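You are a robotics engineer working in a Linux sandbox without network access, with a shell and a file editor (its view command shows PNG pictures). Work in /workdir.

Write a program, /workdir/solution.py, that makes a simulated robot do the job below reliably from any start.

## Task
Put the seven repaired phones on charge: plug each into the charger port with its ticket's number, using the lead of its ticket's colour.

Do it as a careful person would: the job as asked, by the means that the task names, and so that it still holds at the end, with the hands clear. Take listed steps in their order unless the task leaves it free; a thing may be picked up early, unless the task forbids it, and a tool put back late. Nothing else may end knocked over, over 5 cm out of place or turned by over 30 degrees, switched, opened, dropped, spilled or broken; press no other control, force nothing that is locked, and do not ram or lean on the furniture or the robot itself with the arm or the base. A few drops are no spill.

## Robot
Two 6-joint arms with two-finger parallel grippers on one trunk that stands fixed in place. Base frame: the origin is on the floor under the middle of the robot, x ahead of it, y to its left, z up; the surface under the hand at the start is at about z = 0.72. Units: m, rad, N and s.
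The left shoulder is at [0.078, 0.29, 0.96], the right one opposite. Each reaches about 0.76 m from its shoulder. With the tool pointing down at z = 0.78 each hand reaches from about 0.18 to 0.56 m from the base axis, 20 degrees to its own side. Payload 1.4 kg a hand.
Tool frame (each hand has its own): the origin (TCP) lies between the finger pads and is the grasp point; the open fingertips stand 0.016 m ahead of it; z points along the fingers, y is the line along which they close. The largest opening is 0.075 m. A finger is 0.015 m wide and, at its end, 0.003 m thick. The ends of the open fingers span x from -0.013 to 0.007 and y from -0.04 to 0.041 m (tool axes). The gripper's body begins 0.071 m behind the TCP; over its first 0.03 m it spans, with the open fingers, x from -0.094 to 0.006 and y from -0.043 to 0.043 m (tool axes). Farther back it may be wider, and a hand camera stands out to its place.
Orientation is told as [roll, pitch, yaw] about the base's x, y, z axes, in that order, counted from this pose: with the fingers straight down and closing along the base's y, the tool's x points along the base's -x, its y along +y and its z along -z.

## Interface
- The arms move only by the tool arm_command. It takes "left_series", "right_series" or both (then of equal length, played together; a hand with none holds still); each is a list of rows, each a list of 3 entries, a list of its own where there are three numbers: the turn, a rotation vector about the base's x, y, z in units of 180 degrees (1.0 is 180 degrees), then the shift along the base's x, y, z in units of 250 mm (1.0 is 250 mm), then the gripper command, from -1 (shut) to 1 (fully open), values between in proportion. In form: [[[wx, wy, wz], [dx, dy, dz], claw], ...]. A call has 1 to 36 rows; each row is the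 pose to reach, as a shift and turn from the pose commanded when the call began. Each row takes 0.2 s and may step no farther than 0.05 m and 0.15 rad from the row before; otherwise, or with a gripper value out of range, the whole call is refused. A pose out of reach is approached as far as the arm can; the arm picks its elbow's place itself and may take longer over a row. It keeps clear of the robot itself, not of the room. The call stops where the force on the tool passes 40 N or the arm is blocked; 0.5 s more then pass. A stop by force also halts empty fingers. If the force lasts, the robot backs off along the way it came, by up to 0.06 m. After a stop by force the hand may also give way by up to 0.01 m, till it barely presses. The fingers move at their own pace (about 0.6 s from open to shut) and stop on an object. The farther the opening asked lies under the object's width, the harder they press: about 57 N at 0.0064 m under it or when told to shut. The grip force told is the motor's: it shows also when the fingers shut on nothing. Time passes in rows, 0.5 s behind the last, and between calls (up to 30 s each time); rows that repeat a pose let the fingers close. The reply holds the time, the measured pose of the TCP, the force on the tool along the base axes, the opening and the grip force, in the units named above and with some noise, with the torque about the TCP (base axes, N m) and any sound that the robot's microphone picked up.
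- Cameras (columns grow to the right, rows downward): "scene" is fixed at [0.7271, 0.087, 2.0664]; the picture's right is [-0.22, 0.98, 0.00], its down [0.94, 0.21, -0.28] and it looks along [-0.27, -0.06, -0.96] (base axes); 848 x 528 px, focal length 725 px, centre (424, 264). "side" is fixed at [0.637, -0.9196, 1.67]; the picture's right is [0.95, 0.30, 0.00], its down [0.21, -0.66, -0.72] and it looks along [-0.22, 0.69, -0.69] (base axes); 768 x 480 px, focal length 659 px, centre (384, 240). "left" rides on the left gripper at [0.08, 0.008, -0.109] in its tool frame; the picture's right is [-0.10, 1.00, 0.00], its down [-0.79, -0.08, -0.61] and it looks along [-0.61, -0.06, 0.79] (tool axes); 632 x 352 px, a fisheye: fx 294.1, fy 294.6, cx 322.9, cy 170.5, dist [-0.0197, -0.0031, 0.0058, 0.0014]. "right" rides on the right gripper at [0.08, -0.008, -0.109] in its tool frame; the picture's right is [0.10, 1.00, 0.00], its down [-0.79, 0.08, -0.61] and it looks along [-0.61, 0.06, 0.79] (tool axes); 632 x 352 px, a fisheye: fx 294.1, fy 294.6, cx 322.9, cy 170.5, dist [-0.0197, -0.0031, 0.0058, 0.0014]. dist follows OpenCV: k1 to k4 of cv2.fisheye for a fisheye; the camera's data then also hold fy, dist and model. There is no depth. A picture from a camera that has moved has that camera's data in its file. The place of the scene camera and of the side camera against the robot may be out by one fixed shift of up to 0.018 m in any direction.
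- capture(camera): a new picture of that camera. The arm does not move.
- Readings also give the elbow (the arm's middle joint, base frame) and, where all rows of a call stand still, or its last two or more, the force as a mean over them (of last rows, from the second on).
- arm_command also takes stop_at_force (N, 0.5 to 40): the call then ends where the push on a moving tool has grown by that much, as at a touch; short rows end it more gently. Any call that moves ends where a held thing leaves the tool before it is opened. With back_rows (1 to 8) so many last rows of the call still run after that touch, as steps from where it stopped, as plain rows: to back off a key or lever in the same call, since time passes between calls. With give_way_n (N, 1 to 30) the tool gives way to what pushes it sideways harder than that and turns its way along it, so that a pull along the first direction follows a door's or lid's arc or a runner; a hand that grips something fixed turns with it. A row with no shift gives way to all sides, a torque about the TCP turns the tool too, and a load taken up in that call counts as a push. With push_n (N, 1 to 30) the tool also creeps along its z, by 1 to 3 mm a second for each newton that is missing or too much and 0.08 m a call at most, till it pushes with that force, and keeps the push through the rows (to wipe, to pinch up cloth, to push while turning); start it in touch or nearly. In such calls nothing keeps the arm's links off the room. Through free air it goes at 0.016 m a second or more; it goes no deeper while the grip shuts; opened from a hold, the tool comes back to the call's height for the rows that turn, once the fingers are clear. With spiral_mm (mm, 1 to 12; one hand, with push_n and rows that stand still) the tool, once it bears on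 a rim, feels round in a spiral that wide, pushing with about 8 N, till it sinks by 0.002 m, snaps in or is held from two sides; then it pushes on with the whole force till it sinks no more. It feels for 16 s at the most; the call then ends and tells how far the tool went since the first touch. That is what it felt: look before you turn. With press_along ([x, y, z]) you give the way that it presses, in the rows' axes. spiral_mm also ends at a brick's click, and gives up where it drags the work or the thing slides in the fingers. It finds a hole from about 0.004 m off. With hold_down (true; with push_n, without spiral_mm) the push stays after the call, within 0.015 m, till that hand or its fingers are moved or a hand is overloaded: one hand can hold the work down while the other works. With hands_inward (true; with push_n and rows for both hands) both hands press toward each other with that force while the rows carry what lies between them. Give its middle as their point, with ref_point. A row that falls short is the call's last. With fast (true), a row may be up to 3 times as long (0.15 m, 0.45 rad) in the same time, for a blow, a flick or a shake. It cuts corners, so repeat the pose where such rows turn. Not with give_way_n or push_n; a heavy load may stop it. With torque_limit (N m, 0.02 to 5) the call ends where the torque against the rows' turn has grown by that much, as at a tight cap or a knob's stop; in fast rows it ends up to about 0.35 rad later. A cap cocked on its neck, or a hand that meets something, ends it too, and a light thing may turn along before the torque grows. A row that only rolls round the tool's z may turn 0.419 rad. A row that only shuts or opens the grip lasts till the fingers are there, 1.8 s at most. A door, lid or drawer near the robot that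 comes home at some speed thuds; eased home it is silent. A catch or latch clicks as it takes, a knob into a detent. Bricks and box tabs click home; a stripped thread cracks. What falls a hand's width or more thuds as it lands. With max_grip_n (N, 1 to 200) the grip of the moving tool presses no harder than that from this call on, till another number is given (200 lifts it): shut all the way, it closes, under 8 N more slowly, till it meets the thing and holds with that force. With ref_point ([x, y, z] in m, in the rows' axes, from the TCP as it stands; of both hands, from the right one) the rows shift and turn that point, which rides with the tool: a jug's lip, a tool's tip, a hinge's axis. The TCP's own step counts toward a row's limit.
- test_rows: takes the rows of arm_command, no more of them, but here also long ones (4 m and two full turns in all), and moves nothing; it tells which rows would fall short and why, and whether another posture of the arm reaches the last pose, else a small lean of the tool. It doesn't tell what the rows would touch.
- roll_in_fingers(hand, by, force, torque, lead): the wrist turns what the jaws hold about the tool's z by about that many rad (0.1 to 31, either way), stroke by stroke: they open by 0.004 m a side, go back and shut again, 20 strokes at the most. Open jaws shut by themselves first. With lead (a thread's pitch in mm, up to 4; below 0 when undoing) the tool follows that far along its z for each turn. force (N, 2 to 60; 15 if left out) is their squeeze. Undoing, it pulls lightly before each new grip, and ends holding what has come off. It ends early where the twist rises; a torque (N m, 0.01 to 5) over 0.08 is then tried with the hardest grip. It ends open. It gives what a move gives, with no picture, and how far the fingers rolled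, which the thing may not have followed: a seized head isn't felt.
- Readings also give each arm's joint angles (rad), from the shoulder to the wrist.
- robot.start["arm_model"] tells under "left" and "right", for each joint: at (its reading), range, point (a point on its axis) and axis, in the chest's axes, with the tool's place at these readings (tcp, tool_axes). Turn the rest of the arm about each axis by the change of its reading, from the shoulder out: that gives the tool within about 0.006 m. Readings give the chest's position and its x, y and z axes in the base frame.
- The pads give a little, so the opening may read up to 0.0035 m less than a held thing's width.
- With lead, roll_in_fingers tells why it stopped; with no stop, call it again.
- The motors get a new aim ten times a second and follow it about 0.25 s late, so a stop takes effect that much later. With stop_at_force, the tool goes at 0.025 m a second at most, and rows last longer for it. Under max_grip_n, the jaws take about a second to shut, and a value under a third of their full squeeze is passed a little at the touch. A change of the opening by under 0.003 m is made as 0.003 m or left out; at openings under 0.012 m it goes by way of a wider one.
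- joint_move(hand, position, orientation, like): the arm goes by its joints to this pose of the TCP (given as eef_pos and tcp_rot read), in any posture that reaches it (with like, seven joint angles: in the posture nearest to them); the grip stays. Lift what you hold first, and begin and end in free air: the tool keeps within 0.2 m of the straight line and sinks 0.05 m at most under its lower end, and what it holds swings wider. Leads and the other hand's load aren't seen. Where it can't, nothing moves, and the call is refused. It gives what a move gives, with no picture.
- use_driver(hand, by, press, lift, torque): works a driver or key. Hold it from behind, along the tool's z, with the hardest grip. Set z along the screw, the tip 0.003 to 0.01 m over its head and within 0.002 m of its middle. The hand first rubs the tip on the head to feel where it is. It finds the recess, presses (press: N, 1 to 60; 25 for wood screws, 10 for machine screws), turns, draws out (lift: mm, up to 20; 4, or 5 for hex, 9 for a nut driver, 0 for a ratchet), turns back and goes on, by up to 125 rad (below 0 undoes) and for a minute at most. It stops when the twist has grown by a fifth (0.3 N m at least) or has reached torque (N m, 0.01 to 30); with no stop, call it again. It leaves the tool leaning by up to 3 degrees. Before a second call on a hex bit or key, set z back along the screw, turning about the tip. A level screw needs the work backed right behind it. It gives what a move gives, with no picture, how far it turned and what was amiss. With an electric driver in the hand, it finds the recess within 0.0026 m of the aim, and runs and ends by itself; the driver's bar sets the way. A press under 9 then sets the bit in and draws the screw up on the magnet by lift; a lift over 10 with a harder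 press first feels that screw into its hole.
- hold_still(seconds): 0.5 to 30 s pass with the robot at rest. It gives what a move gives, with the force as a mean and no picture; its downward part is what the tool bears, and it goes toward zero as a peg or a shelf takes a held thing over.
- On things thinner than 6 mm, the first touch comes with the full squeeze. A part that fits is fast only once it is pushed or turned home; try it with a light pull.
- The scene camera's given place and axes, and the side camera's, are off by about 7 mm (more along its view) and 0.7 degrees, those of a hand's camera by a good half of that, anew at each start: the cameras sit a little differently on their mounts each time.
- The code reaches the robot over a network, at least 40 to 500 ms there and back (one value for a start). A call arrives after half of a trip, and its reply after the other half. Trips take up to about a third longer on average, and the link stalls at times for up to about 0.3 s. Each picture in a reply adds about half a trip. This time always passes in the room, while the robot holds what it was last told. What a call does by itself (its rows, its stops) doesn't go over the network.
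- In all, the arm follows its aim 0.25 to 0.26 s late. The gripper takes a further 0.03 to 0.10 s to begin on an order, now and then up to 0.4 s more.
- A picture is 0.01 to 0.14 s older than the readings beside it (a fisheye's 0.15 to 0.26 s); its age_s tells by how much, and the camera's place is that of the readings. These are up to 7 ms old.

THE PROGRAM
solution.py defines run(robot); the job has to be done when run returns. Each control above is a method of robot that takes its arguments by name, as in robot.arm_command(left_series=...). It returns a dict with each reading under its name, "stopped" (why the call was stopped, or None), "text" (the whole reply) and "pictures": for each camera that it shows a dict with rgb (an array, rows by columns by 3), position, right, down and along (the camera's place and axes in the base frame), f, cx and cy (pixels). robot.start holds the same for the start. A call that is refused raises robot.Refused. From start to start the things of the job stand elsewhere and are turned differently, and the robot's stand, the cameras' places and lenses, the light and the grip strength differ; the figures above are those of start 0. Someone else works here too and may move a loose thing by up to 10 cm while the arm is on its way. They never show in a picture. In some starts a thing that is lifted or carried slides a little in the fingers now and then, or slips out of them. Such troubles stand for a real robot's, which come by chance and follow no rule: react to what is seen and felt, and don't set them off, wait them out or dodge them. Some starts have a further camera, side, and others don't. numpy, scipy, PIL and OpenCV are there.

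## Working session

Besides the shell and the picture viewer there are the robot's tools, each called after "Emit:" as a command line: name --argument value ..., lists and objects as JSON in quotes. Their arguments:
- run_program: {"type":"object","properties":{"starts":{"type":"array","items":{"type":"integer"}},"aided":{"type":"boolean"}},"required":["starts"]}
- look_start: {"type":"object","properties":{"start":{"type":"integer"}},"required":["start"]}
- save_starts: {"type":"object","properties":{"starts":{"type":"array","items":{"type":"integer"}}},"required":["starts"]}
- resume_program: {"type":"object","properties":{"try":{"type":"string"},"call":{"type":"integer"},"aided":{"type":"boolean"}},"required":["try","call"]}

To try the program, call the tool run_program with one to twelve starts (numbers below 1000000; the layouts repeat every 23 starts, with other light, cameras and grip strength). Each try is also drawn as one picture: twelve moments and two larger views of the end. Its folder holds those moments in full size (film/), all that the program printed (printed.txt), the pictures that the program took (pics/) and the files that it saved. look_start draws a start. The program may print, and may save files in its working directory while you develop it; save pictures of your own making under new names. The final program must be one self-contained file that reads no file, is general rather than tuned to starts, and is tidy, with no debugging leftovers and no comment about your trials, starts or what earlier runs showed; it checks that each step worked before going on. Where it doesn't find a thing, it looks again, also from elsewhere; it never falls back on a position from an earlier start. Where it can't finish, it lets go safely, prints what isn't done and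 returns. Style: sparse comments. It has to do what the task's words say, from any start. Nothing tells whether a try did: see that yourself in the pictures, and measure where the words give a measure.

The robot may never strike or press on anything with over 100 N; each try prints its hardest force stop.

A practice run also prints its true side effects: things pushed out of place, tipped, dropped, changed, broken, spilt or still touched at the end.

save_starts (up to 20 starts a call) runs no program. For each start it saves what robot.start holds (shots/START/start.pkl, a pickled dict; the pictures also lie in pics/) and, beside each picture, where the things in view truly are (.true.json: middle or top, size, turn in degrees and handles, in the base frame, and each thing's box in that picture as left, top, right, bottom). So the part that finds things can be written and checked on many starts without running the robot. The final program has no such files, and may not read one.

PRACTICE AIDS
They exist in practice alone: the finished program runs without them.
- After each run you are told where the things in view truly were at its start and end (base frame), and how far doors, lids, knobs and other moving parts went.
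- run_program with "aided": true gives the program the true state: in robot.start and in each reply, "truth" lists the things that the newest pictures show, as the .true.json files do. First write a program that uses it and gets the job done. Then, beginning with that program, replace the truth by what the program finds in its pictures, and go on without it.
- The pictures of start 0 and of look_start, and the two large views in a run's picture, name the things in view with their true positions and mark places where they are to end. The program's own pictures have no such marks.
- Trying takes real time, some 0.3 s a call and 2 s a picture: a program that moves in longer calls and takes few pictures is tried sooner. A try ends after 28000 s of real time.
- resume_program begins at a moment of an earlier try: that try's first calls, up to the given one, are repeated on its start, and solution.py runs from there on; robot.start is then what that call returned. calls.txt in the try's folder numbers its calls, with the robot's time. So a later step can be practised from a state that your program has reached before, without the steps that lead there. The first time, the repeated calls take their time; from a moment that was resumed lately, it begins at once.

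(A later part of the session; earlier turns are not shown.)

```bash
cd /workdir && cat src/b_rack.py src/c_view.py
```

```text
# ---------------------------------------------------------------- rack

CHARGER = MM * np.array([(0, -107.3, 20.1), (148.6, 107.3, 58.3)])
BASE_FRONT, BASE_ENDS = 14.1 * MM, (-0.3655, 0.4475)
PHONE_Y = [0.157 + 0.08165 * k for k in (3, 2, 1, 0)] + [-0.157 - 0.08165 * k for k in (0, 1, 2)]
TICKET_X, TICKET_Z, TICKET_HALF = 48.1 * MM, 31.45 * MM, (31.5 * MM, 25.4 * MM)
PORT_HALF, SOCKET_HALF = (6.75 * MM, 2.87 * MM), (4.3 * MM, 1.2 * MM)


def charger_port(number):
    return MM * np.array([0, (4 - number) * 28.0, 31.3])


def phone_port(slot):
    return np.array([-0.8 * MM, PHONE_Y[slot], 25.1 * MM])


def ticket_pose(slot, skew):
    return flat(TICKET_X, PHONE_Y[slot], TICKET_Z, skew)


def rack_edges(skews):
    (x0, _, z0), (x1, y, z1) = CHARGER
    lines = [((x0, -y, z0), (x0, y, z0), Z, 24, 'charger'), ((x1, -y, z1), (x1, y, z1), -X, 12, 'charger'),
             ((BASE_FRONT, BASE_ENDS[0], 0), (BASE_FRONT, BASE_ENDS[1], 0), -X, 60, 'base')]
    for s in (1, -1):
        lines += [((x0, s * y, z0), (x0, s * y, z1), -s * Y, 5, 'flank'),
                  ((x0, s * y, z1), (x1, s * y, z1), -s * Y, 8, 'flank')]
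    for k, skew in enumerate(skews):
        u, v, _, middle = ticket_pose(k, skew)[:3].T
        lines += rectangle(middle, u * TICKET_HALF[0], v * TICKET_HALF[1], 1, (6, 6), 'ticket %d' % k)
        lines += rectangle(charger_port(k + 1), Y * PORT_HALF[0], Z * PORT_HALF[1], -1, (3, 1), 'port')
        lines += rectangle(phone_port(k), Y * SOCKET_HALF[0], Z * SOCKET_HALF[1], -1, (3, 1), 'socket')
    return edges_of(lines)


def behind_charger(eye, points):
    ray = eye - points
    a, b = (CHARGER[0] + 0.5 * MM - points) / ray, (CHARGER[1] - 0.5 * MM - points) / ray
    enter, leave = np.minimum(a, b).max(-1), np.maximum(a, b).min(-1)
    return (enter < leave) & (leave > 0)


def in_sight(edges, lens, pose, hidden):
    eye, points, part = pose[:3, 3], edges.points, edges.part
    ray = eye - points
    face_size = -ray[:, 0] / (ray ** 2).sum(1)
    seen = sample((~hidden).astype(np.float32), lens.project(pose, points)) > 0.99
    seen &= ~behind_charger(eye, points)
    seen &= (part != 'flank') | (ray[:, 1] * points[:, 1] < 0)
    seen &= (part != 'base') | (ray[:, 2] * BASE_FRONT < -ray[:, 0] * 0.017)
    seen &= ((part != 'socket') | (face_size > 3.3)) & ((part != 'port') | (face_size > 1.7))
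    return Edges(*(column[seen] for column in edges))


def best_aim(lens, grey, pose, edges, hidden, reach):
    """The turn of the camera, up to `reach` pixels, that best lays the edges on the picture."""
    if len(edges.points) < 10:
        return pose
    uv, normal = edge_normals(lens, pose, edges)
    soft = cv2.GaussianBlur(np.log(grey + 25), (0, 0), 2)
    slope = np.dstack([cv2.Sobel(soft, -1, 1, 0), cv2.Sobel(soft, -1, 0, 1)]) / 8
    slope *= (~hidden / (norm(slope, axis=2) + 0.05))[..., None]
    angles = np.arange(-reach, reach + 1, 2) / lens.focal[0]
    turns = np.array(list(itertools.product(angles, angles, angles[::2])))
    flow = np.array([lens.project(pose @ frame(axes=turn(d)), edges.points) - uv for d in 1e-4 * np.eye(3)]) / 1e-4
    score = (sample(slope, uv + np.einsum('tk,knd->tnd', turns, flow)) * normal).sum((1, 2))
    return pose @ frame(axes=turn(turns[score.argmax()]))


def track_rack(lens, grey, pose, edges, hidden, spread, reach):
    guess = best_aim(lens, grey, pose, in_sight(edges, lens, pose, hidden), hidden, reach) if reach else pose
    return fit_edges(lens, grey, pose, in_sight(edges, lens, guess, hidden), spread, guess=guess)


def find_rack(lens, grey, pose, edges, hidden):
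    """Searches the whole table for the rack's pattern of light and dark; `pose` is in the base frame."""
    cell, corner = 0.008, np.array([-0.06, -0.42, 0])
    x, y = np.meshgrid(np.arange(corner[0], 0.17, cell), np.arange(corner[1], 0.5, cell), indexing='ij')
    pattern = np.zeros(x.shape, np.float32)
    pattern[(x < -0.02) | (y < BASE_ENDS[0] - 0.015) | (y > BASE_ENDS[1] + 0.015)] = 0.5
    pattern[(x > 0) & (x < 0.14) & (y > BASE_ENDS[0]) & (y < BASE_ENDS[1]) & (abs(y) > 0.14)] = -1
    pattern[(x > 0.01) & (x < 0.15) & (abs(y) < 0.09)] = 1
    for middle in PHONE_Y:
        pattern[(abs(x - TICKET_X) < TICKET_HALF[0]) & (abs(y - middle) < TICKET_HALF[1])] = 1
    light = np.log(grey + 8)
    level = np.percentile(light[:150][~hidden[:150]], [8, 60]).mean()
    light = cv2.GaussianBlur((np.tanh(4 * (light - level)) * ~hidden).astype(np.float32), (0, 0), 1.5)
    x, y = np.meshgrid(np.arange(0.2, 0.95, cell), np.arange(-0.85, 0.85, cell), indexing='ij')
    grid, tilts, found = np.dstack([x, y, np.full(x.shape, TICKET_Z)]), np.radians([-6, -3, 0, 3, 6]), []
    for yaw, roll, pitch in itertools.product(np.radians(np.arange(-20, 21, 4)), tilts, tilts):
        camera = inv(flat(0, 0, TABLE_HEIGHT, yaw)) @ nudged(pose, np.r_[roll, pitch, 0, 0, 0, 0])
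        match = cv2.matchTemplate(sample(light, lens.project(camera, grid)), pattern, cv2.TM_CCORR)
        at = np.unravel_index(match.argmax(), match.shape)
        found.append((match[at], shifted(camera, corner - grid[at] * [1, 1, 0])))
    fits = []
    for _, camera in sorted(found, key=lambda item: -item[0])[:4]:
        for reach in (10, 0):
            fit = track_rack(lens, grey, camera, edges, hidden, (0.06, 0.03), reach)
            camera = fit.pose
        fits.append(fit)
    return max(fits, key=lambda fit: fit.matched)


# ---------------------------------------------------------------- leads in a picture

HUES = {'green': -2.6, 'yellow': -1.53, 'orange': -0.75, 'red': 0.0, 'purple': 1.18, 'blue': 2.03}
LEAST_SATURATION = [0.3 if colour == 'green' else 0.42 for colour in HUES]
COLOURS = list(HUES) + ['white']
TABLE_ZONE = ((-0.34, 0.008), (-0.48, 0.56))

Kind = namedtuple('Kind', 'name length width height shell')
WIDE = Kind('wide', 25 * MM, 15.5 * MM, 7.6 * MM, 10 * MM)
NARROW = Kind('narrow', 22 * MM, 11.5 * MM, 6.4 * MM, 6.5 * MM)
KINDS = (WIDE, NARROW)
CABLE = Kind('cable', 17 * MM, 3.8 * MM, 3.8 * MM, 0)
SLEEVE = (9 * MM, 3.6 * MM, 2.6 * MM)

Plug = namedtuple('Plug', 'colour kind pose misfit seen')
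Strand = namedtuple('Strand', 'kind pose distance')


def hue_of(tone):
    """Nearest hue and saturation of colours that are given relative to the table's."""
    hue = np.arctan2(tone[..., 2] - tone[..., 1], tone[..., 0] - tone[..., 1])
    nearest = np.cos(hue[..., None] - np.array(list(HUES.values()), np.float32)).argmax(-1)
    return nearest, np.ptp(tone, axis=-1) / (tone.max(-1) + 0.05)


def plug_solids(kind):
    """Corners of a plug's body, top face, sleeve and metal shell; the origin is the body's middle."""
    box = np.array(list(itertools.product((1, -1), repeat=3))) / 2
    ring = np.array([(0, np.cos(a), np.sin(a)) for a in np.arange(8) * np.pi / 4])
    body, end = box * kind[1:4], X * kind.length / 2
    sleeve = np.vstack([ring * SLEEVE[1] - end, ring * SLEEVE[2] - end - X * SLEEVE[0]])
    shell = box * [kind.shell, 0.72 * kind.width, 0.5 * kind.height] + end + X * kind.shell / 2
    return body, body[::2], sleeve, shell


def outside(corners, pixels):
    """Signed distance of pixels from the convex outline of the corners."""
    hull = corners[cv2.convexHull(corners.astype(np.float32), returnPoints=False)[:, 0]]
    side = np.roll(hull, -1, 0) - hull
    normal = side[:, ::-1] * [1, -1] / (norm(side, axis=1, keepdims=True) + 1e-9)
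    return (pixels @ normal.T - (hull * normal).sum(1)).max(1)


class View:
    """A hand camera's picture, with the camera's pose in the rack's frame."""

    def __init__(self, lens, rgb, pose, fingers):
        self.lens, self.rgb, self.pose, self.fingers = lens, rgb, pose, fingers
        rays = lens.rays @ pose[:3, :3].T
        ground = pose[:3, 3] - rays * (pose[2, 3] / np.minimum(rays[..., 2:], -1e-3))
        self.open = ~grown(fingers, 1)
        self.below_ports = ground[..., 0] * pose[2, 3] < 0.018 * (ground[..., 0] - pose[0, 3])
        self.table = self.open.copy()
        for axis, (low, high) in enumerate(TABLE_ZONE):
            self.table &= (ground[..., axis] > low) & (ground[..., axis] < high)
        middle = self.table & (ground[..., 0] > -0.24) & (ground[..., 1] > -0.4) & (ground[..., 1] < 0.48)
        self.tone = self.relative_to_table(rgb, middle if middle.sum() > 500 else ~fingers)
        nearest, saturation = hue_of(self.tone)
        lit = ramp(self.tone.max(2) * (1 + self.table), 0.2, 0.35)
        strong = grown(saturation * lit > np.take(LEAST_SATURATION, nearest), 2)
        tint = ramp(saturation, 0.04, 0.65) * lit * strong
        self.share = {colour: (tint * (nearest == k)).astype(np.float32) for k, colour in enumerate(HUES)}
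        red, green, blue = cv2.split(self.tone)
        pale = ramp((blue - red) / (blue + 0.05), 0.03, 0.15) * ramp(blue / (green + 0.01), 0.9, 0.98) * ~strong
        self.pale = np.maximum(pale * ramp(blue, 0.28, 0.42), ramp(0.85 - red, 0, 0.15) * self.table * ~strong)
        self.shade = ramp(0.5 - self.tone.max(2), 0, 0.15)
        self.share['white'] = (pale * ramp(blue, 0.4, 0.8) + ramp(blue, 1.15, 1.75) * ~strong) / 2
        self.leads = sum(self.share.values())

    def relative_to_table(self, rgb, where):
        usual = np.median(rgb[where], 0)
        plain = self.table & (abs(np.log((rgb + 1.0) / usual)).max(2) < 0.35)
        small = np.where(plain[..., None], rgb, usual).astype(np.uint8)[::4, ::4]
        local = cv2.resize(cv2.medianBlur(np.ascontiguousarray(small), 19).astype(np.float32), rgb.shape[1::-1])
        return rgb / (cv2.GaussianBlur(local, (0, 0), 8) + 1)

    def project(self, points):
        return self.lens.project(self.pose, points)

    def at(self, image, points):
        return sample(image.astype(np.float32, copy=False), self.project(points))

    def fit_plug(self, colour, kind, guess, moves=((X * MM, Y * MM), (Z / 20,)), close=False):
        """Lays a plug's outline on the picture; other leads and the fingers may hide part of it.

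        A plug close to the hand may be off the table, and in the hand's shadow."""
        solids, levels, image = plug_solids(kind), (1, 0, 1), self.share[colour]
        known = (self.open if close else self.table) * (1 - ramp(self.leads - image, 0.2, 0.6))
        if colour == 'white' and close:
            image, known = self.pale, known * self.below_ports
        elif colour == 'white':
            levels = (0.55, 1, 0.9)
        if close:
            known = known * np.maximum(image, 1 - 0.85 * self.shade)
        steps = np.array([np.r_[0, 0, 0, d] for d in moves[0]] + [np.r_[w, 0, 0, 0] for w in moves[1]])
        state = np.zeros(len(steps))
        outline = lambda v, solid: self.project(apply(nudged(guess, v @ steps), solid))
        for margin in (4 * MM, 2.5 * MM):
            box = outline(state, solids[0] + np.sign(solids[0]) * [margin, margin, margin / 3])
            region = cv2.fillConvexPoly(np.zeros(known.shape, np.uint8), cv2.convexHull(box.round().astype(np.int32)), 1)
            rows, columns = np.nonzero(region * known)
            if len(rows) < 40:
                return Plug(colour, kind, guess, 9.0, 0.0)
            pixels, weight, share = np.c_[columns, rows], known[rows, columns], image[rows, columns]

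            def cover(v):
                inside = lambda solid: 0.5 - 0.5 * np.tanh(outside(outline(v, solid), pixels))
                gain = lambda part, rest: (weight * part) @ rest / ((weight * part) @ part + 1e-6)
                model = np.max([level * inside(solid) for solid, level in zip(solids, levels) if level], 0)
                shell = inside(solids[3]) * (1 - inside(solids[0])) if colour == 'white' else 0 * model
                model = model * np.clip(gain(model, share), 0.7, 1.05)
                return model + shell * (np.clip(gain(shell, share - model), 0, 1) if close else 0.25)

            state = least_squares(lambda v: np.r_[weight * (cover(v) - share), 0.05 * v], state,
                                  max_nfev=12, xtol=0.01, ftol=1e-3).x
        model, body = cover(state), outline(state, solids[0])
        misfit = weight @ (model - share) ** 2 / (weight @ model ** 2 + 1)
        seen = weight[outside(body, pixels) < 0].sum() / cv2.contourArea(cv2.convexHull(body.astype(np.float32)))
        return Plug(colour, kind, nudged(guess, state @ steps), misfit, min(seen, 1.0))

    def plugs(self, colour):
        """Fits of both kinds at every spot where a plug of this colour may lie on the table."""
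        cell, zone = 1.5 * MM, TABLE_ZONE
        x, y = np.meshgrid(np.arange(*zone[0], cell), np.arange(*zone[1], cell), indexing='ij')
        own = ramp(self.share[colour], 0.1, 0.6) * self.table
        layers = [self.at(own, np.dstack([x, y, 0 * x + z * MM])) for z in (1.2, 3.5, 5.8)]
        solid, low = np.min(layers, 0), layers[1]
        blobs = cv2.GaussianBlur(solid, (0, 0), 3.5 * MM / cell)
        peaks = np.argwhere((blobs > 0.5) & (blobs == cv2.dilate(blobs, np.ones((11, 11)))))
        alone = blobs - cv2.GaussianBlur(solid, (0, 0), 14 * MM / cell)
        inner = np.array(list(itertools.product((-8, -4, 0, 4, 8), (-4, 0, 4))))
        outer = np.array([(a, b) for a in (-8, -3, 3, 8) for b in (-10.5, 10.5)] + [(16, -4), (16, 0), (16, 4)]
                         + [(-17, 7), (-17, -7)])
        tail = np.array([(-15, 0), (-18, 0), (-21, 0), (-24, 0)])
        beside_tail = np.array([(a, b) for a in (-20, -23) for b in (-5.5, 5.5)])
        yaws = np.arange(36) * np.pi / 18
        spin = np.array([turn(Z * a)[:2, :2] for a in yaws]) * MM / cell
        shifts = np.array(list(itertools.product(range(-4, 5, 2), repeat=2)))
        found = []
        for peak in sorted(peaks, key=lambda p: -alone[tuple(p)])[:12]:
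            def mean(image, points):
                cells = peak + shifts[:, None, None] + np.einsum('yab,nb->yna', spin, points)
                return sample(image, cells[..., ::-1]).mean(-1)

            score = mean(solid, inner) - mean(solid, outer) + 0.5 * mean(low, tail)
            s, a = np.unravel_index((score + 0.08 * np.cos(yaws)).argmax(), score.shape)
            spot = np.array(zone)[:, 0] + (peak + shifts[s]) * cell
            mere_light = colour == 'white' and (mean(low, tail) - mean(low, beside_tail))[s, a] < 0.4
            if score[s, a] > 0.6 and not mere_light and all(norm(spot - fits[0].pose[:2, 3]) > 0.012 for fits in found):
                found.append([self.fit_plug(colour, kind, flat(*spot, kind.height / 2, yaws[a])) for kind in KINDS])
        return found

    def strands(self, colour, point):
        """Where this lead lies bare enough for the fingers, by the distance along it from a point.

        Each strand heads along the lead toward that point."""
        span = np.arange(-150, 151)
        points = np.dstack([*np.meshgrid(point[0] + span * MM, point[1] + span * MM, indexing='ij'),
                            np.full((len(span),) * 2, 2 * MM)])
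        own = self.at(ramp(self.share[colour], 0.1, 0.5) * self.table, points)
        busy = self.at(np.maximum(ramp(self.leads, 0.25, 0.6), ~self.table), points)
        foreign = self.at(ramp(self.leads - self.share[colour], 0.25, 0.6), points)
        u, v = np.mgrid[-15:16, -15:16]
        yaws, line, score = np.arange(18) * np.pi / 18, [], []
        mean = lambda image, patch: cv2.filter2D(image, -1, patch / patch.sum())
        for yaw in yaws:
            along, across = abs(u * np.cos(yaw) + v * np.sin(yaw)), abs(v * np.cos(yaw) - u * np.sin(yaw))
            between, under = (along < 9) & (across < 6), (along < 9) & (across > 5) & (across < 12)
            line.append(mean(own, (along < 8) & (across < 1.2)) - 1.5 * mean(foreign, between))
            score.append(line[-1] - 4 * mean(busy, under) - 4 * mean(foreign, between))
        score = np.array(score)
        trace = grown(np.max(line, 0) > 0.35, 5)
        if not trace.any():
            return []
        apart = np.where(trace, np.hypot(*np.meshgrid(span, span)), np.inf)
        distance, reached = np.full(trace.shape, np.inf), apart == apart.min()
        for step in range(0, 300, 2):
            distance[reached] = np.minimum(distance[reached], apart.min() + step)
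            reached = grown(reached, 2) & trace
        distance = np.where(np.isinf(distance), 300 + apart, distance)
        best = score.max(0)
        strands = []
        for cell in np.argwhere((best > 0.6) & (best >= cv2.dilate(best, np.ones((5, 5)))))[:, :, None]:
            yaw = yaws[score[:, cell[0, 0], cell[1, 0]].argmax()]
            ends = (cell + np.outer([np.cos(yaw), np.sin(yaw)], [5, -5])).round().astype(int).clip(0, len(span) - 1)
            yaw += np.pi * np.less(*distance[tuple(ends)][::-1])
            strands.append(Strand(CABLE, flat(*points[tuple(cell[:, 0])], yaw), distance[tuple(cell[:, 0])] * MM))
        return sorted(strands, key=lambda strand: strand.distance)

    def find_port(self, port, kind):
        """The port's place, put right sideways by where its dark mouth shows."""
        a, b = PORT_HALF if kind is WIDE else SOCKET_HALF
        y, z = (grid.ravel() for grid in np.mgrid[-a - MM:a + MM:30j, -b - MM:b + MM:14j])
        shifts = MM * np.mgrid[-3:3.1:0.5, -3:3.1:0.2, 0:1].reshape(3, -1).T
        points = port + shifts[:, None] + np.c_[0 * y, y, z]
        weight = self.at(self.open, points) + 1e-6
        seen, model = (values - np.average(values + 0 * weight, 1, weight)[:, None] for values in (
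            np.log(self.at(self.rgb.max(2), points) + 10), np.tanh(np.maximum(abs(y) - a, abs(z) - b) * 3 / MM)))
        dot = lambda u, v: (weight * u * v).sum(1)
        likeness = dot(seen, model) / np.sqrt(dot(seen, seen) * dot(model, model) + 1e-9) * (weight.mean(1) > 0.55)
        note('port', shifts[likeness.argmax()], likeness.max())  #D
        return port + Y * shifts[likeness.argmax()] * (likeness.max() > 0.85)

    def crossed(self, plug):
        """The area in square mm that leads, its own too, cover close around a plug's body and ahead of it."""
        kind = plug.kind
        x, y = np.mgrid[-kind.length / 2 - 4 * MM:tip_of(kind)[0] + 12 * MM:MM, -kind.width / 2 - 5.5 * MM:kind.width / 2 + 6 * MM:MM]
        points = apply(plug.pose, np.c_[x.ravel(), y.ravel(), 0 * x.ravel()])
        pixels = self.project(points)
        bare = np.all([outside(self.project(apply(plug.pose, solid)), pixels) > 3 for solid in plug_solids(kind)], 0)
        return (self.at(ramp(self.leads, 0.25, 0.6) * self.below_ports, points) * bare).sum()

    def cable(self, colour, points):
        """Whether this lead shows at points of the table. Broad patches of glare don't count as the white one."""
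        own = (ramp(self.share[colour], 0.2, 0.6) * self.table).astype(np.float32)
        if colour == 'white':
            own = cv2.morphologyEx(own, cv2.MORPH_TOPHAT, np.ones((9, 9)))
        ray = self.pose[:3, 3] - points
        return (self.at(own, points) > 0.5) & (ray[..., 2] > 0.55 * norm(ray, axis=-1))

    def clutter(self, pose, xs, ys, ignore=None):
        """The share of a patch, given in mm in the pose's axes, that leads cover or that can't be seen."""
        x, y = np.meshgrid(xs, ys)
        points = apply(flat(*pose[:2, 3], 2 * MM, heading(pose)), MM * np.dstack([x, y, 0 * x]))
        leads = self.at((self.leads - self.share.get(ignore, 0)) * self.open, points)
        return np.mean(ramp(leads, 0.25, 0.6) + 0.3 * (1 - self.at(self.open, points)))


def trace(colour, views):
    """The points of the table that longer stretches of this lead cover."""
    x, y = np.mgrid[-0.3:0:2 * MM, -0.48:0.56:2 * MM]
    points = np.dstack([x, y, 0 * x + 2 * MM])
    own = np.any([view.cable(colour, points) for view in views], 0)
    _, labels, boxes, _ = cv2.connectedComponentsWithStats(grown(own, 3).astype(np.uint8))
    long = (norm(boxes[:, 2:4], axis=1) > 36) & (np.bincount(labels[own], minlength=len(boxes)) > 40)
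    return points[own & long[labels], :2]


# ---------------------------------------------------------------- tickets

GLYPHS = """
....###.... ...####.... ...#####... ......###.. ..#######.. ....###.... .#########.
..#####.... ..#######.. ..#######.. .....####.. .########.. ...######.. .#########.
.######.... .###..###.. .###..###.. ....#####.. .###....... ..###.###.. ......####.
..#.###.... .###...###. ..#....###. ....#####.. .###....... .###....... ......###..
....###.... .......##.. .......##.. ...##.###.. .###.###... .###....... ......###..
....###.... ......###.. ....#####.. ..###.###.. .########.. .#######... .....###...
....###.... .....###... ....####... ..##..###.. .#########. .########.. .....###...
....###.... ....####... ....#####.. .##...###.. ..#....###. .###...###. ....###....
....###.... ...###..... .......###. .##...###.. .......###. .###...###. ....###....
....###.... ..###...... .##....###. ########### .......###. .###...###. ...###.....
....###.... ..###...... .###..####. ......####. .###...###. .###...##.. ...###.....
.#########. .#########. .########.. ......###.. ..#######.. ..#######.. ...###.....
.#########. .#########. ..######... .......##.. ..######... ...#####... ...###.....
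"""
DIGITS = np.array([[[c == '#' for c in word] for word in line.split()]
                   for line in GLYPHS.strip().splitlines()], float).swapaxes(0, 1)

Ticket = namedtuple('Ticket', 'colour number skew clarity')


def read_ticket(view, slot):
    """Colour, number and skew of one ticket, or None where it can't be made out."""
    pose = ticket_pose(slot, 0)
    edges = edges_of(rectangle(pose[:3, 3], X * TICKET_HALF[0], Y * TICKET_HALF[1], 1, (8, 8), 'ticket'))
    hidden = view.at(grown(view.fingers, 2), edges.points) > 0
    if hidden.any() or behind_charger(view.pose[:3, 3], edges.points).any():
        return None
    uv, normal = edge_normals(view.lens, view.pose, edges)
    offset, clear = edge_offsets(grey_of(view.rgb), uv, normal, 3)
    moves = (np.cross(Z, edges.points - pose[:3, 3]), X, Y, edges.bright)
    slope = np.array([((view.project(edges.points + 1e-4 * m) - uv) * normal).sum(1) / 1e-4 for m in moves]).T
    skew = np.linalg.lstsq(slope * clear[:, None], offset * clear, rcond=None)[0][0]
    x, y = np.meshgrid(np.arange(13, -26, -1) * MM, np.arange(19, -20, -1) * MM, indexing='ij')
    patch = view.at(view.tone, apply(ticket_pose(slot, skew), np.dstack([x, y, 0 * x])))
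    paper = np.median(patch[:, [0, -1]], (0, 1))
    ink = norm(patch - paper, axis=2)[:, 3:-3].reshape(13, 3, 11, 3).mean((1, 3))
    likeness = np.array([np.corrcoef(ink.ravel(), digit.ravel())[0, 1] for digit in DIGITS])
    second, best = np.sort(likeness)[-2:]
    if not (best > 0.7 and best - second > 0.05):
        return None
    nearest, saturation = hue_of(paper)
    return Ticket(COLOURS[nearest] if saturation > 0.38 else 'white', likeness.argmax() + 1, skew, best)
```

```bash
cd /workdir && cat src/d_arm.py src/e_plan.py src/f_insert.py
```

```text
# ---------------------------------------------------------------- arms

JOINTS = [0, 1, 3, 4, 5, 6]
STIFFNESS = np.array([80, 80, 80, 10, 10, 10.0])
DOWN = np.diag([-1.0, 1.0, -1.0])
FULL_OPENING = 0.075
GENTLE, FIRM = 15, 200
BODY_FRONT, BODY_TOP = 0.203, 0.895
RANGES = {'left': (-0.26, 0.47), 'right': (-0.45, 0.30)}


class Trouble(Exception):
    """A step that didn't work and may be tried again."""


def hand(x, y, z, yaw=0.0, lean=25):
    """A tool pose with the fingers leaning forward by `lean` degrees."""
    return frame((x, y, z), turn(Z * yaw) @ turn(-Y * np.radians(lean)) @ DOWN)


def camera_pose(picture):
    return frame(picture['position'], squared(np.transpose([picture[k] for k in ('right', 'down', 'along')])))


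class Chain:
    def __init__(self, model, chest):
        self.home, self.limits, points, axes = (np.array(model[k])[JOINTS] for k in ('at', 'range', 'point', 'axis'))
        self.points, self.axes = points + chest, axes / norm(axes, axis=1, keepdims=True)
        self.tool = frame(np.add(model['tcp'], chest), squared(model['tool_axes']).T)

    def forward(self, joints):
        pose, axes, points = np.eye(4), [], []
        for axis, point, spin in zip(self.axes, self.points, turn(self.axes * (joints - self.home)[:, None])):
            axes.append(pose[:3, :3] @ axis)
            points.append(apply(pose, point))
            pose = pose @ frame(point - spin @ point, spin)
        pose = pose @ self.tool
        return pose, np.c_[axes, np.cross(axes, pose[:3, 3] - points)].T

    def room(self, joints):
        return min((joints - self.limits[:, 0]).min(), (self.limits[:, 1] - joints).min(), joints[2] - 0.35)

    def inverse(self, goal, joints=None):
        joints = self.home if joints is None else joints
        for _ in range(25):
            pose, jacobian = self.forward(joints)
            error = gap(goal, pose)
            if abs(error).max() < 2e-5:
                break
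            step = np.linalg.solve(jacobian.T @ jacobian + 1e-5 * np.eye(6), jacobian.T @ error)
            joints = joints + step * min(1, 0.4 / abs(step).max())
        return joints, norm(error)


class Calibration:
    """Kalman filter for the rack's place and for each arm's joint offsets."""

    def __init__(self):
        self.state = np.zeros(28)
        self.variance = np.diag(np.r_[0.3, 0.3, 0.004, 0.3, ([0.03] * 6 + [0.004] * 3 + [0.002] * 3) * 2] ** 2)
        self.state[0] = 0.5

    def parts(self, side, state=None):
        state = self.state if state is None else state
        own = state[4:16] if side == 'left' else state[16:]
        return flat(state[0], state[1], TABLE_HEIGHT + state[2], state[3]), own[:6], nudged(np.eye(4), own[6:])

    @property
    def rack(self):
        return self.parts('left')[0]

    def tool(self, arm, state=None):
        rack, offsets, wrist = self.parts(arm.side, state)
        return inv(rack) @ arm.chain.forward(arm.joints + offsets)[0] @ arm.model_error @ wrist

    def update(self, arm, fit):
        noise = inv(fit.information) + np.diag(np.repeat([0.004, 0.0015], 3) ** 2)
        state = self.state
        for _ in range(3):
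            camera = self.tool(arm, state) @ arm.mount
            slope = np.array([gap(self.tool(arm, state + d) @ arm.mount, camera) for d in 1e-5 * np.eye(28)]).T / 1e-5
            gain = self.variance @ slope.T @ inv(slope @ self.variance @ slope.T + noise)
            state = self.state + gain @ (gap(fit.pose, camera) + slope @ (state - self.state))
        self.state, self.variance = state, self.variance - gain @ slope @ self.variance


class Arm:
    def __init__(self, robot, side, calibration):
        self.robot, self.side, self.calibration, self.range = robot, side, calibration, RANGES[side]
        self.chain = Chain(robot.start['arm_model'][side], np.array(robot.start['chest position']))
        self.read(robot.start)
        picture = robot.start['pictures'][side]
        self.lens = Lens(picture)
        self.given_mount = self.mount = inv(self.reading) @ camera_pose(picture)
        self.backdrop = grey_of(picture['rgb'])
        self.commanded, self.correction = self.reading, np.zeros(6)
        self.claw, self.squeeze, self.held, self.overreach = 1.0, FIRM, None, 1 * MM

    def read(self, reply):
        value = lambda name: np.array(reply[self.side + '_' + name])
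        self.reading = frame(value('eef_pos'), Rotation.from_euler('xyz', value('tcp_rot')).as_matrix() @ DOWN)
        self.force = value('ft_force')  #D
        self.joints, self.opening = value('joint angles')[JOINTS], float(value('gripper_width'))

    @property
    def model_error(self):
        return inv(self.chain.forward(self.joints)[0]) @ self.reading

    @property
    def pose(self):
        """Where the tool truly is, in the rack's frame."""
        return nudged(self.calibration.tool(self), self.correction)

    def solve(self, goal):
        """The joint angles for a pose, and how far in rad they stay from their ends; below 0 if it's out of reach."""
        rack, offsets, wrist = self.calibration.parts(self.side)
        joints, miss = self.chain.inverse(rack @ nudged(goal, -self.correction) @ inv(self.model_error @ wrist))
        return joints - offsets, -1.0 if miss > 1e-3 else self.chain.room(joints - offsets)

    def can_reach(self, goal, margin=0.05):
        """Whether the joints allow the pose, clear of the robot's body and of the other, parked hand."""
        x, _, z = apply(self.calibration.rack @ goal, [self.mount[:3, 3], (0.03, 0, 0.02)]).T
        inward = SIDES[self.side] * (goal[1, 3] - self.range[self.side == 'right'])
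        return all((x > BODY_FRONT) | (z > BODY_TOP)) and inward > 0 and self.solve(goal)[1] > margin

    def aim_for(self, goal, force=None, at=None):
        """The aim under which the soft joints bring the tool to `goal` while it pushes with `force`."""
        joints, room = self.solve(goal)
        if room < -0.1:
            raise Trouble('the %s arm cannot reach there' % self.side)
        if force is not None:
            axes = self.calibration.rack[:3, :3]
            load = np.r_[axes @ np.cross(goal[:3, :3] @ at, force), axes @ force]
            joints = joints + self.chain.forward(joints)[1].T @ load / STIFFNESS
        return joints

    def play(self, aims, stride=0.03, rest=2, ease=1):
        """Goes through joint angles, smoothed over `ease` rows; tells whether it was stopped, and what was heard."""
        error, forward = self.model_error, lambda joints: self.chain.forward(joints)[0]
        path = [self.chain.inverse(self.commanded @ inv(error), self.joints)[0]]
        for aim in aims:
            probes = [forward(joints) for joints in np.linspace(path[-1], aim, 5)]
            longest = max(max(norm(step[3:]) / stride, norm(step[:3]) / 0.12) for step in map(gap, probes[1:], probes))
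            path += list(np.linspace(path[-1], aim, int(4 * longest) + 2)[1:])
        path = path[:1] * (ease - 1) + path[1:] + path[-1:] * (rest + ease - 1)
        path, heard = [forward(np.mean(path[k:k + ease], 0)) @ error for k in range(len(path) - ease + 1)], ''
        while path:
            steps = [gap(pose, self.commanded) for pose in path[:36]]
            rows = [[list(step[:3] / np.pi), list(step[3:] / 0.25), self.claw] for step in steps]
            reply = self.robot.arm_command(**{self.side + '_series': rows}, max_grip_n=self.squeeze)
            self.read(reply)
            heard += ' '.join(line for line in reply['text'].splitlines() if line.startswith('heard'))
            if 'heard' in reply['text']: note(*[line for line in reply['text'].splitlines() if line.startswith('heard')])  #D
            if reply['stopped'] or 'out of reach' in reply['text']:
                self.commanded = self.reading
                note('STOP', self.side, str(reply['stopped'])[:150], [line[:160] for line in reply['text'].splitlines() if 'reach' in line])  #D
                return True, heard
            self.commanded, path = path[:36][-1], path[36:]
        return False, heard

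    def move(self, *goals, **pace):
        stopped, _ = self.play([self.aim_for(goal) for goal in goals], **pace)
        if stopped:
            raise Trouble('the %s arm was stopped on its way' % self.side)
        self.commanded = nudged(self.commanded, 0.5 * gap(self.reading, self.commanded))

    def set_jaws(self, opening):
        self.claw = float(np.clip(2 * opening / FULL_OPENING - 1, -1, 1))

    def work_jaws(self, opening):
        self.set_jaws(opening)
        self.squeeze = FIRM if opening else GENTLE
        self.play([], rest=5)

    def picture(self):
        picture = self.robot.capture(camera=self.side)['pictures'][self.side]
        self.reading = camera_pose(picture) @ inv(self.given_mount)
        if self.opening > FULL_OPENING - MM:
            self.backdrop = np.maximum(self.backdrop, grey_of(picture['rgb']))
        return picture['rgb']

    def find_mount(self):
        """Places the camera on the hand by the open fingers, which stay dark in every picture."""
        fit = fit_edges(self.lens, self.backdrop, self.given_mount, finger_edges(FULL_OPENING), (0.005, 0.004),
                        (22, 16, 12, 8, 5, 4, 3, 2, 2))
        note('mount', self.side, fit.share, gap(fit.pose, self.given_mount) * 1e3)  #D
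        if fit.share > 0.6:
            self.mount = fit.pose


# ---------------------------------------------------------------- grips and routes

TRAVEL_HEIGHT, CARRY_HEIGHT, HANGING_HEIGHT = 0.085, 0.05, 0.545
HIGH_FRONT, HIGH_ACROSS, HIGH_SIDES = 0.35, 0.15, (-0.43, 0.43)
LEAD_SPAN = 0.40
RESTING_X, SPACING = -0.085, 0.044
DESCENT = ((-0.075, 1, 0.545), (-0.075, 1, 0.42), (-0.14, 1, 0.33), (-0.155, 0.6, 0.22), (-0.125, 0.15, 0.11))
ASIDE = {NARROW: 0.03, WIDE: -0.04}
ROOM_SIDES = (-0.50, 0.53)
WORKING_LEAN, LEANS = 25, (25, 12, 0, -10)
INSET = 3 * MM

Grip = namedtuple('Grip', 'arm lean backwards')


def tip_of(kind):
    return X * (kind.length / 2 + kind.shell)


def seated_pose(port, kind):
    return frame(port - X * kind.length / 2)


def fingertip_height(tool):
    return apply(tool, [FINGER_TIP, FINGER_FRONT[0]])[:, 2].min()


def grip_pose(place, kind, grip, along=0.0, lift=0.0):
    """The tool pose whose fingertips stand `lift` over the table at the rear of a plug that lies at `place`."""
    tool = hand(0, 0, 0, lean=grip.lean)
    shift = X * (INSET + along - kind.length / 2 - apply(tool, FINGER_TIP)[0]) + Z * (lift - fingertip_height(tool))
    return flat(*place[:2, 3], 0, heading(place) + np.pi * grip.backwards) @ shifted(tool, shift)


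def clear_of_room(tool):
    corners = np.vstack([FINGER_BACK, FINGER_FRONT + Y * FINGER_BACK]) + Y * 0.012
    x, y, z = apply(tool, np.vstack([corners, corners * [1, -1, 1], (0.09, 0, -0.11), (0, 0, -0.2)])).T
    top = np.where(abs(y) < CHARGER[1, 1] + 0.01, CHARGER[1, 2], TICKET_Z) + 4 * MM
    return not ((x > -2 * MM) & (z < top)).any() and ROOM_SIDES[0] < y.min() and y.max() < ROOM_SIDES[1]


def can_work_at(arm, tool):
    return clear_of_room(tool) and arm.can_reach(tool) and arm.can_reach(shifted(tool, Z * 0.05))


def grips(arms, thing, leans=LEANS, directions=(False, True)):
    """The grips by which a plug or a strand can be taken from the table, the best first."""
    for backwards, lean, arm in itertools.product(directions, leans, arms):
        if can_work_at(arm, grip_pose(thing.pose, thing.kind, Grip(arm, lean, backwards))):
            yield Grip(arm, lean, backwards)


def opening_for(view, plug, grip):
    """How much of other leads the fingertips would meet beside the plug, and the opening with which that is least."""
    foot = flat(*plug.pose[:2, 3], 0, heading(plug.pose) + np.pi * grip.backwards)
    xs, options = (INSET - plug.kind.length / 2) / MM + np.arange(-2, 12), []
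    for spare in (14, 8):
        half = (plug.kind.width / MM + spare) / 2
        under, between = half + np.arange(-1, 5), np.arange(-half, half + 1)
        clutter = view.clutter(foot, xs, np.r_[under, -under]) + view.clutter(foot, xs, between, plug.colour)
        options.append((clutter - 0.003 * spare, 2 * half * MM))
    note('clutter', np.array(options)[:, 0] * 100)  #D
    return min(options)


def grip_at_port(arm, kind, port):
    tool = grip_pose(seated_pose(port, kind), kind, Grip(arm, WORKING_LEAN, False))
    return shifted(tool, Z * (port[2] - kind.height / 2))


def can_insert(arm, kind, port):
    tool = grip_at_port(arm, kind, port)
    return arm.can_reach(shifted(tool, X * 0.015)) and arm.can_reach(shifted(tool, Z * 0.04 - X * 0.04))


def centred(pose):
    """A held plug's pose in the tool's frame; the jaws centre it and square it to themselves."""
    x, y = pose[:3, 0] * [1, 0, 1], Y * np.sign(pose[1, 1])
    return frame(pose[:3, 3] * [1, 0, 1], squared(np.c_[x, y, np.cross(x, y)]))


def aloft(arm, tool, z):
    """A tool pose taken up to height z: the higher it is, the more the hand levels out and turns along its arm."""
    side, (x, y) = SIDES[arm.side], tool[:2, 3]
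    base_x, base_y, _ = apply(arm.calibration.rack, tool[:3, 3])
    yaw = np.arctan2(-tool[0, 1], tool[1, 1])
    lean = np.degrees(np.arctan2(tool[:2, 2] @ [np.cos(yaw), np.sin(yaw)], -tool[2, 2]))
    x += max(0, HIGH_FRONT - base_x) * ramp(z, 0.05, 0.2)
    y += (np.clip(y, *HIGH_SIDES) - y + side * max(0, -HIGH_ACROSS - side * base_y)) * ramp(z, 0.05, 0.3)
    share, across = ramp(z, 0.05, 0.5), ramp(-side * base_y, -0.03, HIGH_ACROSS)
    return hand(x, y, z, yaw - share * (yaw + 0.7 * side * across), lean + share * (87 + 8 * across - lean))


def ascent(arm):
    """The way straight up, till the whole lead hangs free of the others."""
    start = arm.pose
    return [aloft(arm, shifted(start, X * share * (DESCENT[0][0] - start[0, 3])), z)
            for share, z in np.linspace((0, start[2, 3]), (1, HANGING_HEIGHT), 8)[1:]]


def descent(arm, spot, aside):
    """The way down to a spot by which the hanging end lands beside it, with the bight behind them both."""
    places = [(apply(spot, (x - spot[0, 3], share * aside, 0)), z) for x, share, z in DESCENT]
    return [aloft(arm, frame(place, spot[:3, :3]) @ inv(arm.held.pose), z) for place, z in places]


def arch(arm, goal, anchor, top):
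    """Poses that carry a plug high enough for its lead to clear the others, without tugging the far end."""
    start = arm.pose @ arm.held.pose
    way, route = gap(goal, start), []
    for share in np.linspace(0, 1, 7):
        pose = nudged(start, share * way)
        if 0 < share < 1 and abs(way[4]) > 0.1:
            pose[0, 3] = min(pose[0, 3], -0.1)
        free = np.sqrt(max((LEAD_SPAN - 0.04) ** 2 - norm(pose[:2, 3] - anchor) ** 2, 0))
        route.append(aloft(arm, pose @ inv(arm.held.pose), max(CARRY_HEIGHT + 0.015, min(free, abs(way[4]), top))))
    return route + [shifted(goal, Z * max(0, CARRY_HEIGHT - goal[2, 3])) @ inv(arm.held.pose)]


# ---------------------------------------------------------------- what to move next

LANES = np.arange(-0.40, 0.43, 0.01)
BEAM, STEP_COST, MOST_DETOURS = 120, 0.4, 2

Lie = namedtuple('Lie', 'low high bight loose')


def twin(key):
    return key[0], NARROW if key[1] is WIDE else WIDE


def closeness(distance, scale):
    return np.exp(-(distance / scale) ** 2)


def crowding(lies, lanes):
    """How much these leads are in the way of laying another one down in each lane."""
    low, high, bight, _ = np.array(lies).T[:, :, None]
    room = np.maximum(np.maximum(low - lanes, lanes - high) - SPACING / 2, 0)
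    return (3 * closeness(room, 0.017) + 0.4 * closeness(bight - lanes, 0.06)).sum(0)


def can_hang(arm, lane, slack=0.0):
    """Whether the arm can hold a lead up over this lane."""
    across = -SIDES[arm.side] * (lane + arm.calibration.rack[1, 3])
    return (across < HIGH_ACROSS - 0.03 + slack) & (SIDES[arm.side] * (lane - arm.range[arm.side == 'right']) > 0)


class Bench:
    """Where the plugs are and where they belong. A plug's key is its colour and kind."""

    def __init__(self, arms):
        self.arms = arms
        self.ports, self.inserters, self.loose, self.seated = {}, {}, {}, set()
        self.detours = Counter()

    def assign(self, key, port):
        """Notes a plug's port and the arms that can put it in, the handier one first."""
        arms = sorted(self.arms, key=lambda arm: -SIDES[arm.side] * (port[1] + arm.calibration.rack[1, 3]))
        self.ports[key], self.inserters[key] = port, [arm for arm in arms if can_insert(arm, key[1], port)] or arms[:1]

    def place(self, key):
        return self.loose[key].pose[:2, 3] if key in self.loose else self.ports[key][:2]

    def loose_keys(self, colour):
        return [(colour, kind) for kind in (NARROW, WIDE) if (colour, kind) not in self.seated]

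    def guess(self, key, place):
        self.seated.discard(key)
        self.loose[key] = Plug(*key, flat(min(place[0], -0.05), place[1], key[1].height / 2), 9.0, 0.0)

    def seat(self, key):
        self.seated.add(key)
        del self.loose[key]

    def home(self, colour):
        """The lane in which a lead lies when its narrow plug is in its phone."""
        return self.ports[colour, NARROW][1] + SPACING / 2

    def beside(self, key):
        """The clear lane for a plug whose twin is seated."""
        return self.ports[twin(key)][1] + SPACING * np.sign(ASIDE[twin(key)[1]])

    def lie(self, colour):
        ys, keys = [self.place((colour, kind))[1] for kind in KINDS], self.loose_keys(colour)
        slant = sum(self.loose[key].pose[1, 0] for key in keys) / 2
        return Lie(min(ys), max(ys), np.mean(ys) - 0.19 * slant, len(keys) == 2)

    def free_lanes(self, others, arms):
        """The lanes that these arms serve and that are freer than those next to them, the freest first."""
        cost = np.where(np.any([can_hang(arm, LANES) for arm in arms], 0), crowding(others, LANES), np.inf)
        best = (cost <= np.r_[np.inf, cost[:-1]]) & (cost < np.r_[cost[1:], np.inf])
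        return sorted(zip(cost[best], LANES[best]))

    def lanes_for(self, colour, lie, others, may_detour):
        """Where a loose lead may go next, with the cost: to its phone, or aside for now."""
        here, home = (lie.low + lie.high) / 2, self.home(colour)
        arms = [arm for arm in self.arms if can_hang(arm, here, 0.04)]
        lanes = [(cost, lane) for cost, lane in self.free_lanes(others, arms) if abs(lane - here) > 0.04][:4 * may_detour]
        if len(arms) == 2 or any(arm in self.inserters[colour, NARROW] and can_hang(arm, home) for arm in arms):
            return lanes + [(crowding(others, home)[0], home)]
        shared = LANES[can_hang(self.arms[0], LANES) & can_hang(self.arms[1], LANES)]
        return lanes + [min(zip(crowding(others, shared), shared))]

    def next_shift(self, reluctance):
        """The lead to move next and its lane.

        A lead that is plugged in at both ends would cover loose plugs, so each is first brought to its phone.
        This is the first step of the cheapest way to do so that a beam search finds."""
        left = lambda lies: [k for k, lie in enumerate(lies) if lie.loose and COLOURS[k] in reluctance]
        beam = [(0, (), tuple(map(self.lie, COLOURS)))]
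        while left(beam[0][2]):
            plans = {lies: (cost, steps, lies) for cost, steps, lies in beam if not left(lies)}
            for cost, steps, lies in beam:
                for k in left(lies):
                    colour = COLOURS[k]
                    may_detour = self.detours[colour] + sum(step[0] == colour for step in steps) < MOST_DETOURS
                    for price, lane in self.lanes_for(colour, lies[k], lies[:k] + lies[k + 1:], may_detour):
                        lie = Lie(lane - SPACING / 2, lane + SPACING / 2, lane, lane != self.home(colour))
                        after = lies[:k] + (lie,) + lies[k + 1:]
                        price += cost + STEP_COST + reluctance[colour] * (not steps)
                        if after not in plans or price < plans[after][0]:
                            plans[after] = price, steps + ((colour, lane),), after
            beam = sorted(plans.values(), key=lambda plan: plan[0] + STEP_COST * len(left(plan[2])))[:BEAM]
        self.whole = beam[0]  #D
        return beam[0][1][0]

    def resting_spots(self, arm, wish, taker=None):
        """Poses near the wish in which the arm might lay the held plug down for the taker, with their cost."""
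        key, taker = arm.held[:2], taker or arm
        grip = Grip(taker, WORKING_LEAN, False)
        lanes = [y for y in LANES if can_work_at(taker, grip_pose(flat(RESTING_X + 0.02, y, 0), key[1], grip))]
        low, high = arm.range if taker is arm or not lanes else (lanes[0] + 0.01, lanes[-1] - 0.01)
        wish = np.clip(wish, low, high)
        other, others = self.place(twin(key)), np.array([self.place(k) for k in self.ports if k != key])
        spots = []
        for x, y in itertools.product(RESTING_X + np.arange(-7, 4) * 0.01, wish + np.arange(-15, 16) * 0.01):
            if low <= y <= high:
                crowd = closeness(norm((others - [x, y]) * [0.6, 1], axis=1), 0.022).sum()
                stretch = max(0, norm([x, y] - other) - LEAD_SPAN)
                spots.append((abs(y - wish) + 0.7 * abs(x - RESTING_X) + 0.5 * crowd + 10 * stretch, x, y))
        for yaw in (0, 0.6, -0.6, 1.2, -1.2, 1.7, -1.7, 2.3, -2.3):
            poses = [(cost, flat(x, y, key[1].height / 2, yaw)) for cost, x, y in sorted(spots)]
            if any(can_work_at(arm, pose @ inv(arm.held.pose)) for _, pose in poses[:60:4]):
                return poses
        raise Trouble('there is no place to lay it')


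def clearest(spots, arm, views=()):
    """The best of the spots that the arm can reach. The held lead hides each spot from one of the views at most."""
    patch = np.arange(-26, 32, 2), np.arange(-20, 21, 2)
    clutter = lambda pose: min((view.clutter(pose, *patch) for view in views), default=0)
    for _, pose in sorted(spots, key=lambda spot: spot[0] + 1.5 * clutter(spot[1])):
        if can_work_at(arm, pose @ inv(arm.held.pose)):
            return pose
    raise Trouble('there is no place to lay it')

# ---------------------------------------------------------------- pushing a plug in

FLEX = 0.33 * MM
STANDOFF = 0.022
AIMS = [(0, 0), (0, -0.7), (0.8, 0), (-0.8, 0), (0, 1), (0, -2)]


class Missed(Trouble):
    """The plug didn't go in and is back in front of its port."""


class Insertion:
    """Brings the tip of the held plug into a port by feel, through the arm's soft joints."""

    def __init__(self, arm, port):
        self.arm, self.port, self.kind = arm, port, arm.held.kind
        self.tip = apply(arm.held.pose, tip_of(self.kind))
        self.trim, self.clicked = np.zeros(3), False

    def tool_at(self, offset):
        return frame(self.port + offset - tip_of(self.kind)) @ inv(self.arm.held.pose)

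    @property
    def offset(self):
        return apply(self.arm.pose, self.tip) - self.port

    def withdraw(self, rise=0.0):
        here = self.offset * [1, 1, 0] + Z * (self.offset[2] + rise)
        self.arm.move(self.tool_at(here), self.tool_at(here * Z - X * STANDOFF), self.tool_at(-X * STANDOFF), stride=0.008)

    def press(self, centre, steps):
        """Each step is a shift ahead and a shift up from the centre, in mm, and a push in N; tells the depth."""
        aims = [self.arm.aim_for(self.tool_at(centre + self.trim + X * (x * MM + push * FLEX) + Z * z * MM),
                                 X * push, self.tip) for x, z, push in steps]
        stopped, heard = self.arm.play(aims)
        self.clicked |= 'snap' in heard
        depth, _, height = self.offset
        if not self.clicked and self.arm.opening < self.kind.width - 4 * MM:
            raise Trouble('it left the fingers')
        if not self.clicked and (stopped or depth > self.kind.shell + 11 * MM):
            note('astray', self.offset)  #D
            self.withdraw(0.015 * (height > 4 * MM and depth > self.kind.shell + 11 * MM))
            raise Missed('it jammed or slid past its port')
        return depth

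    def steer(self, aim, gain):
        self.trim += gain * np.clip(aim - self.offset, -3 * MM, 3 * MM) * [0, 1, 1]

    def run(self):
        self.press(np.zeros(3), [(x, 0, 0) for x in (-16, -11, -7, -4)])
        note('near', self.offset)  #D
        self.steer(np.zeros(3), 0.8)
        face = self.press(np.zeros(3), [(-2, 0, 0), (0, 0, 1), (1, 0, 2)])
        note('touch', self.offset)  #D
        self.steer(np.zeros(3), 0.4)
        for y, z in AIMS:
            aim = np.array([min(face, 4 * MM), y * MM, z * MM + np.clip(0.5 * (face - 1.0 * MM), -2 * MM, 1.5 * MM)])
            sweep = [(0, z, 2.5) for z in (0, 2.5, 5, 5, 2.5, 0, -2.5, -5, -5, -2, 1, 2.5, 0)]
            pulse = [(1, 0, 5), (2, 0, 8), (2, 0, 10), (2, 0, 10), (2, 0, 10), (1, 0, 5), (0, 0, 2)]
            depth = self.press(aim, [(-4, 0, 0), (-4, 0, 0), (-2, 0, 0)] + sweep + pulse)
            note('try', aim, self.offset, self.trim)  #D
            if self.clicked or depth > min(face, 1.8 * MM) + 1.2 * MM:
                if self.push_home(face):
                    return
            else:
                face = min(face, depth)
            self.steer(aim, 0.5)
        self.withdraw()
        raise Missed('it would not go into its port')

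    def push_home(self, face):
        """Pushes ever harder, rocking the plug a little, till it clicks."""
        for push, rock in ((15, 0), (18, 0), (21, 3), (24, 3)):
            if self.clicked:
                break
            shares = ((1, 0, 0.3), (2, 0, 0.55), (3, 1, 0.8), (4, 1, 1), (4, -1, 1), (4, -1, 1), (3, 0, 0.7),
                      (2, 0, 0.4), (1, 0, 0.1))
            depth = self.press(self.offset, [(x, z * rock, share * push) for x, z, share in shares])
            note('push', push, self.offset)  #D
            if depth < face + 2 * MM:
                break
        return self.clicked
```

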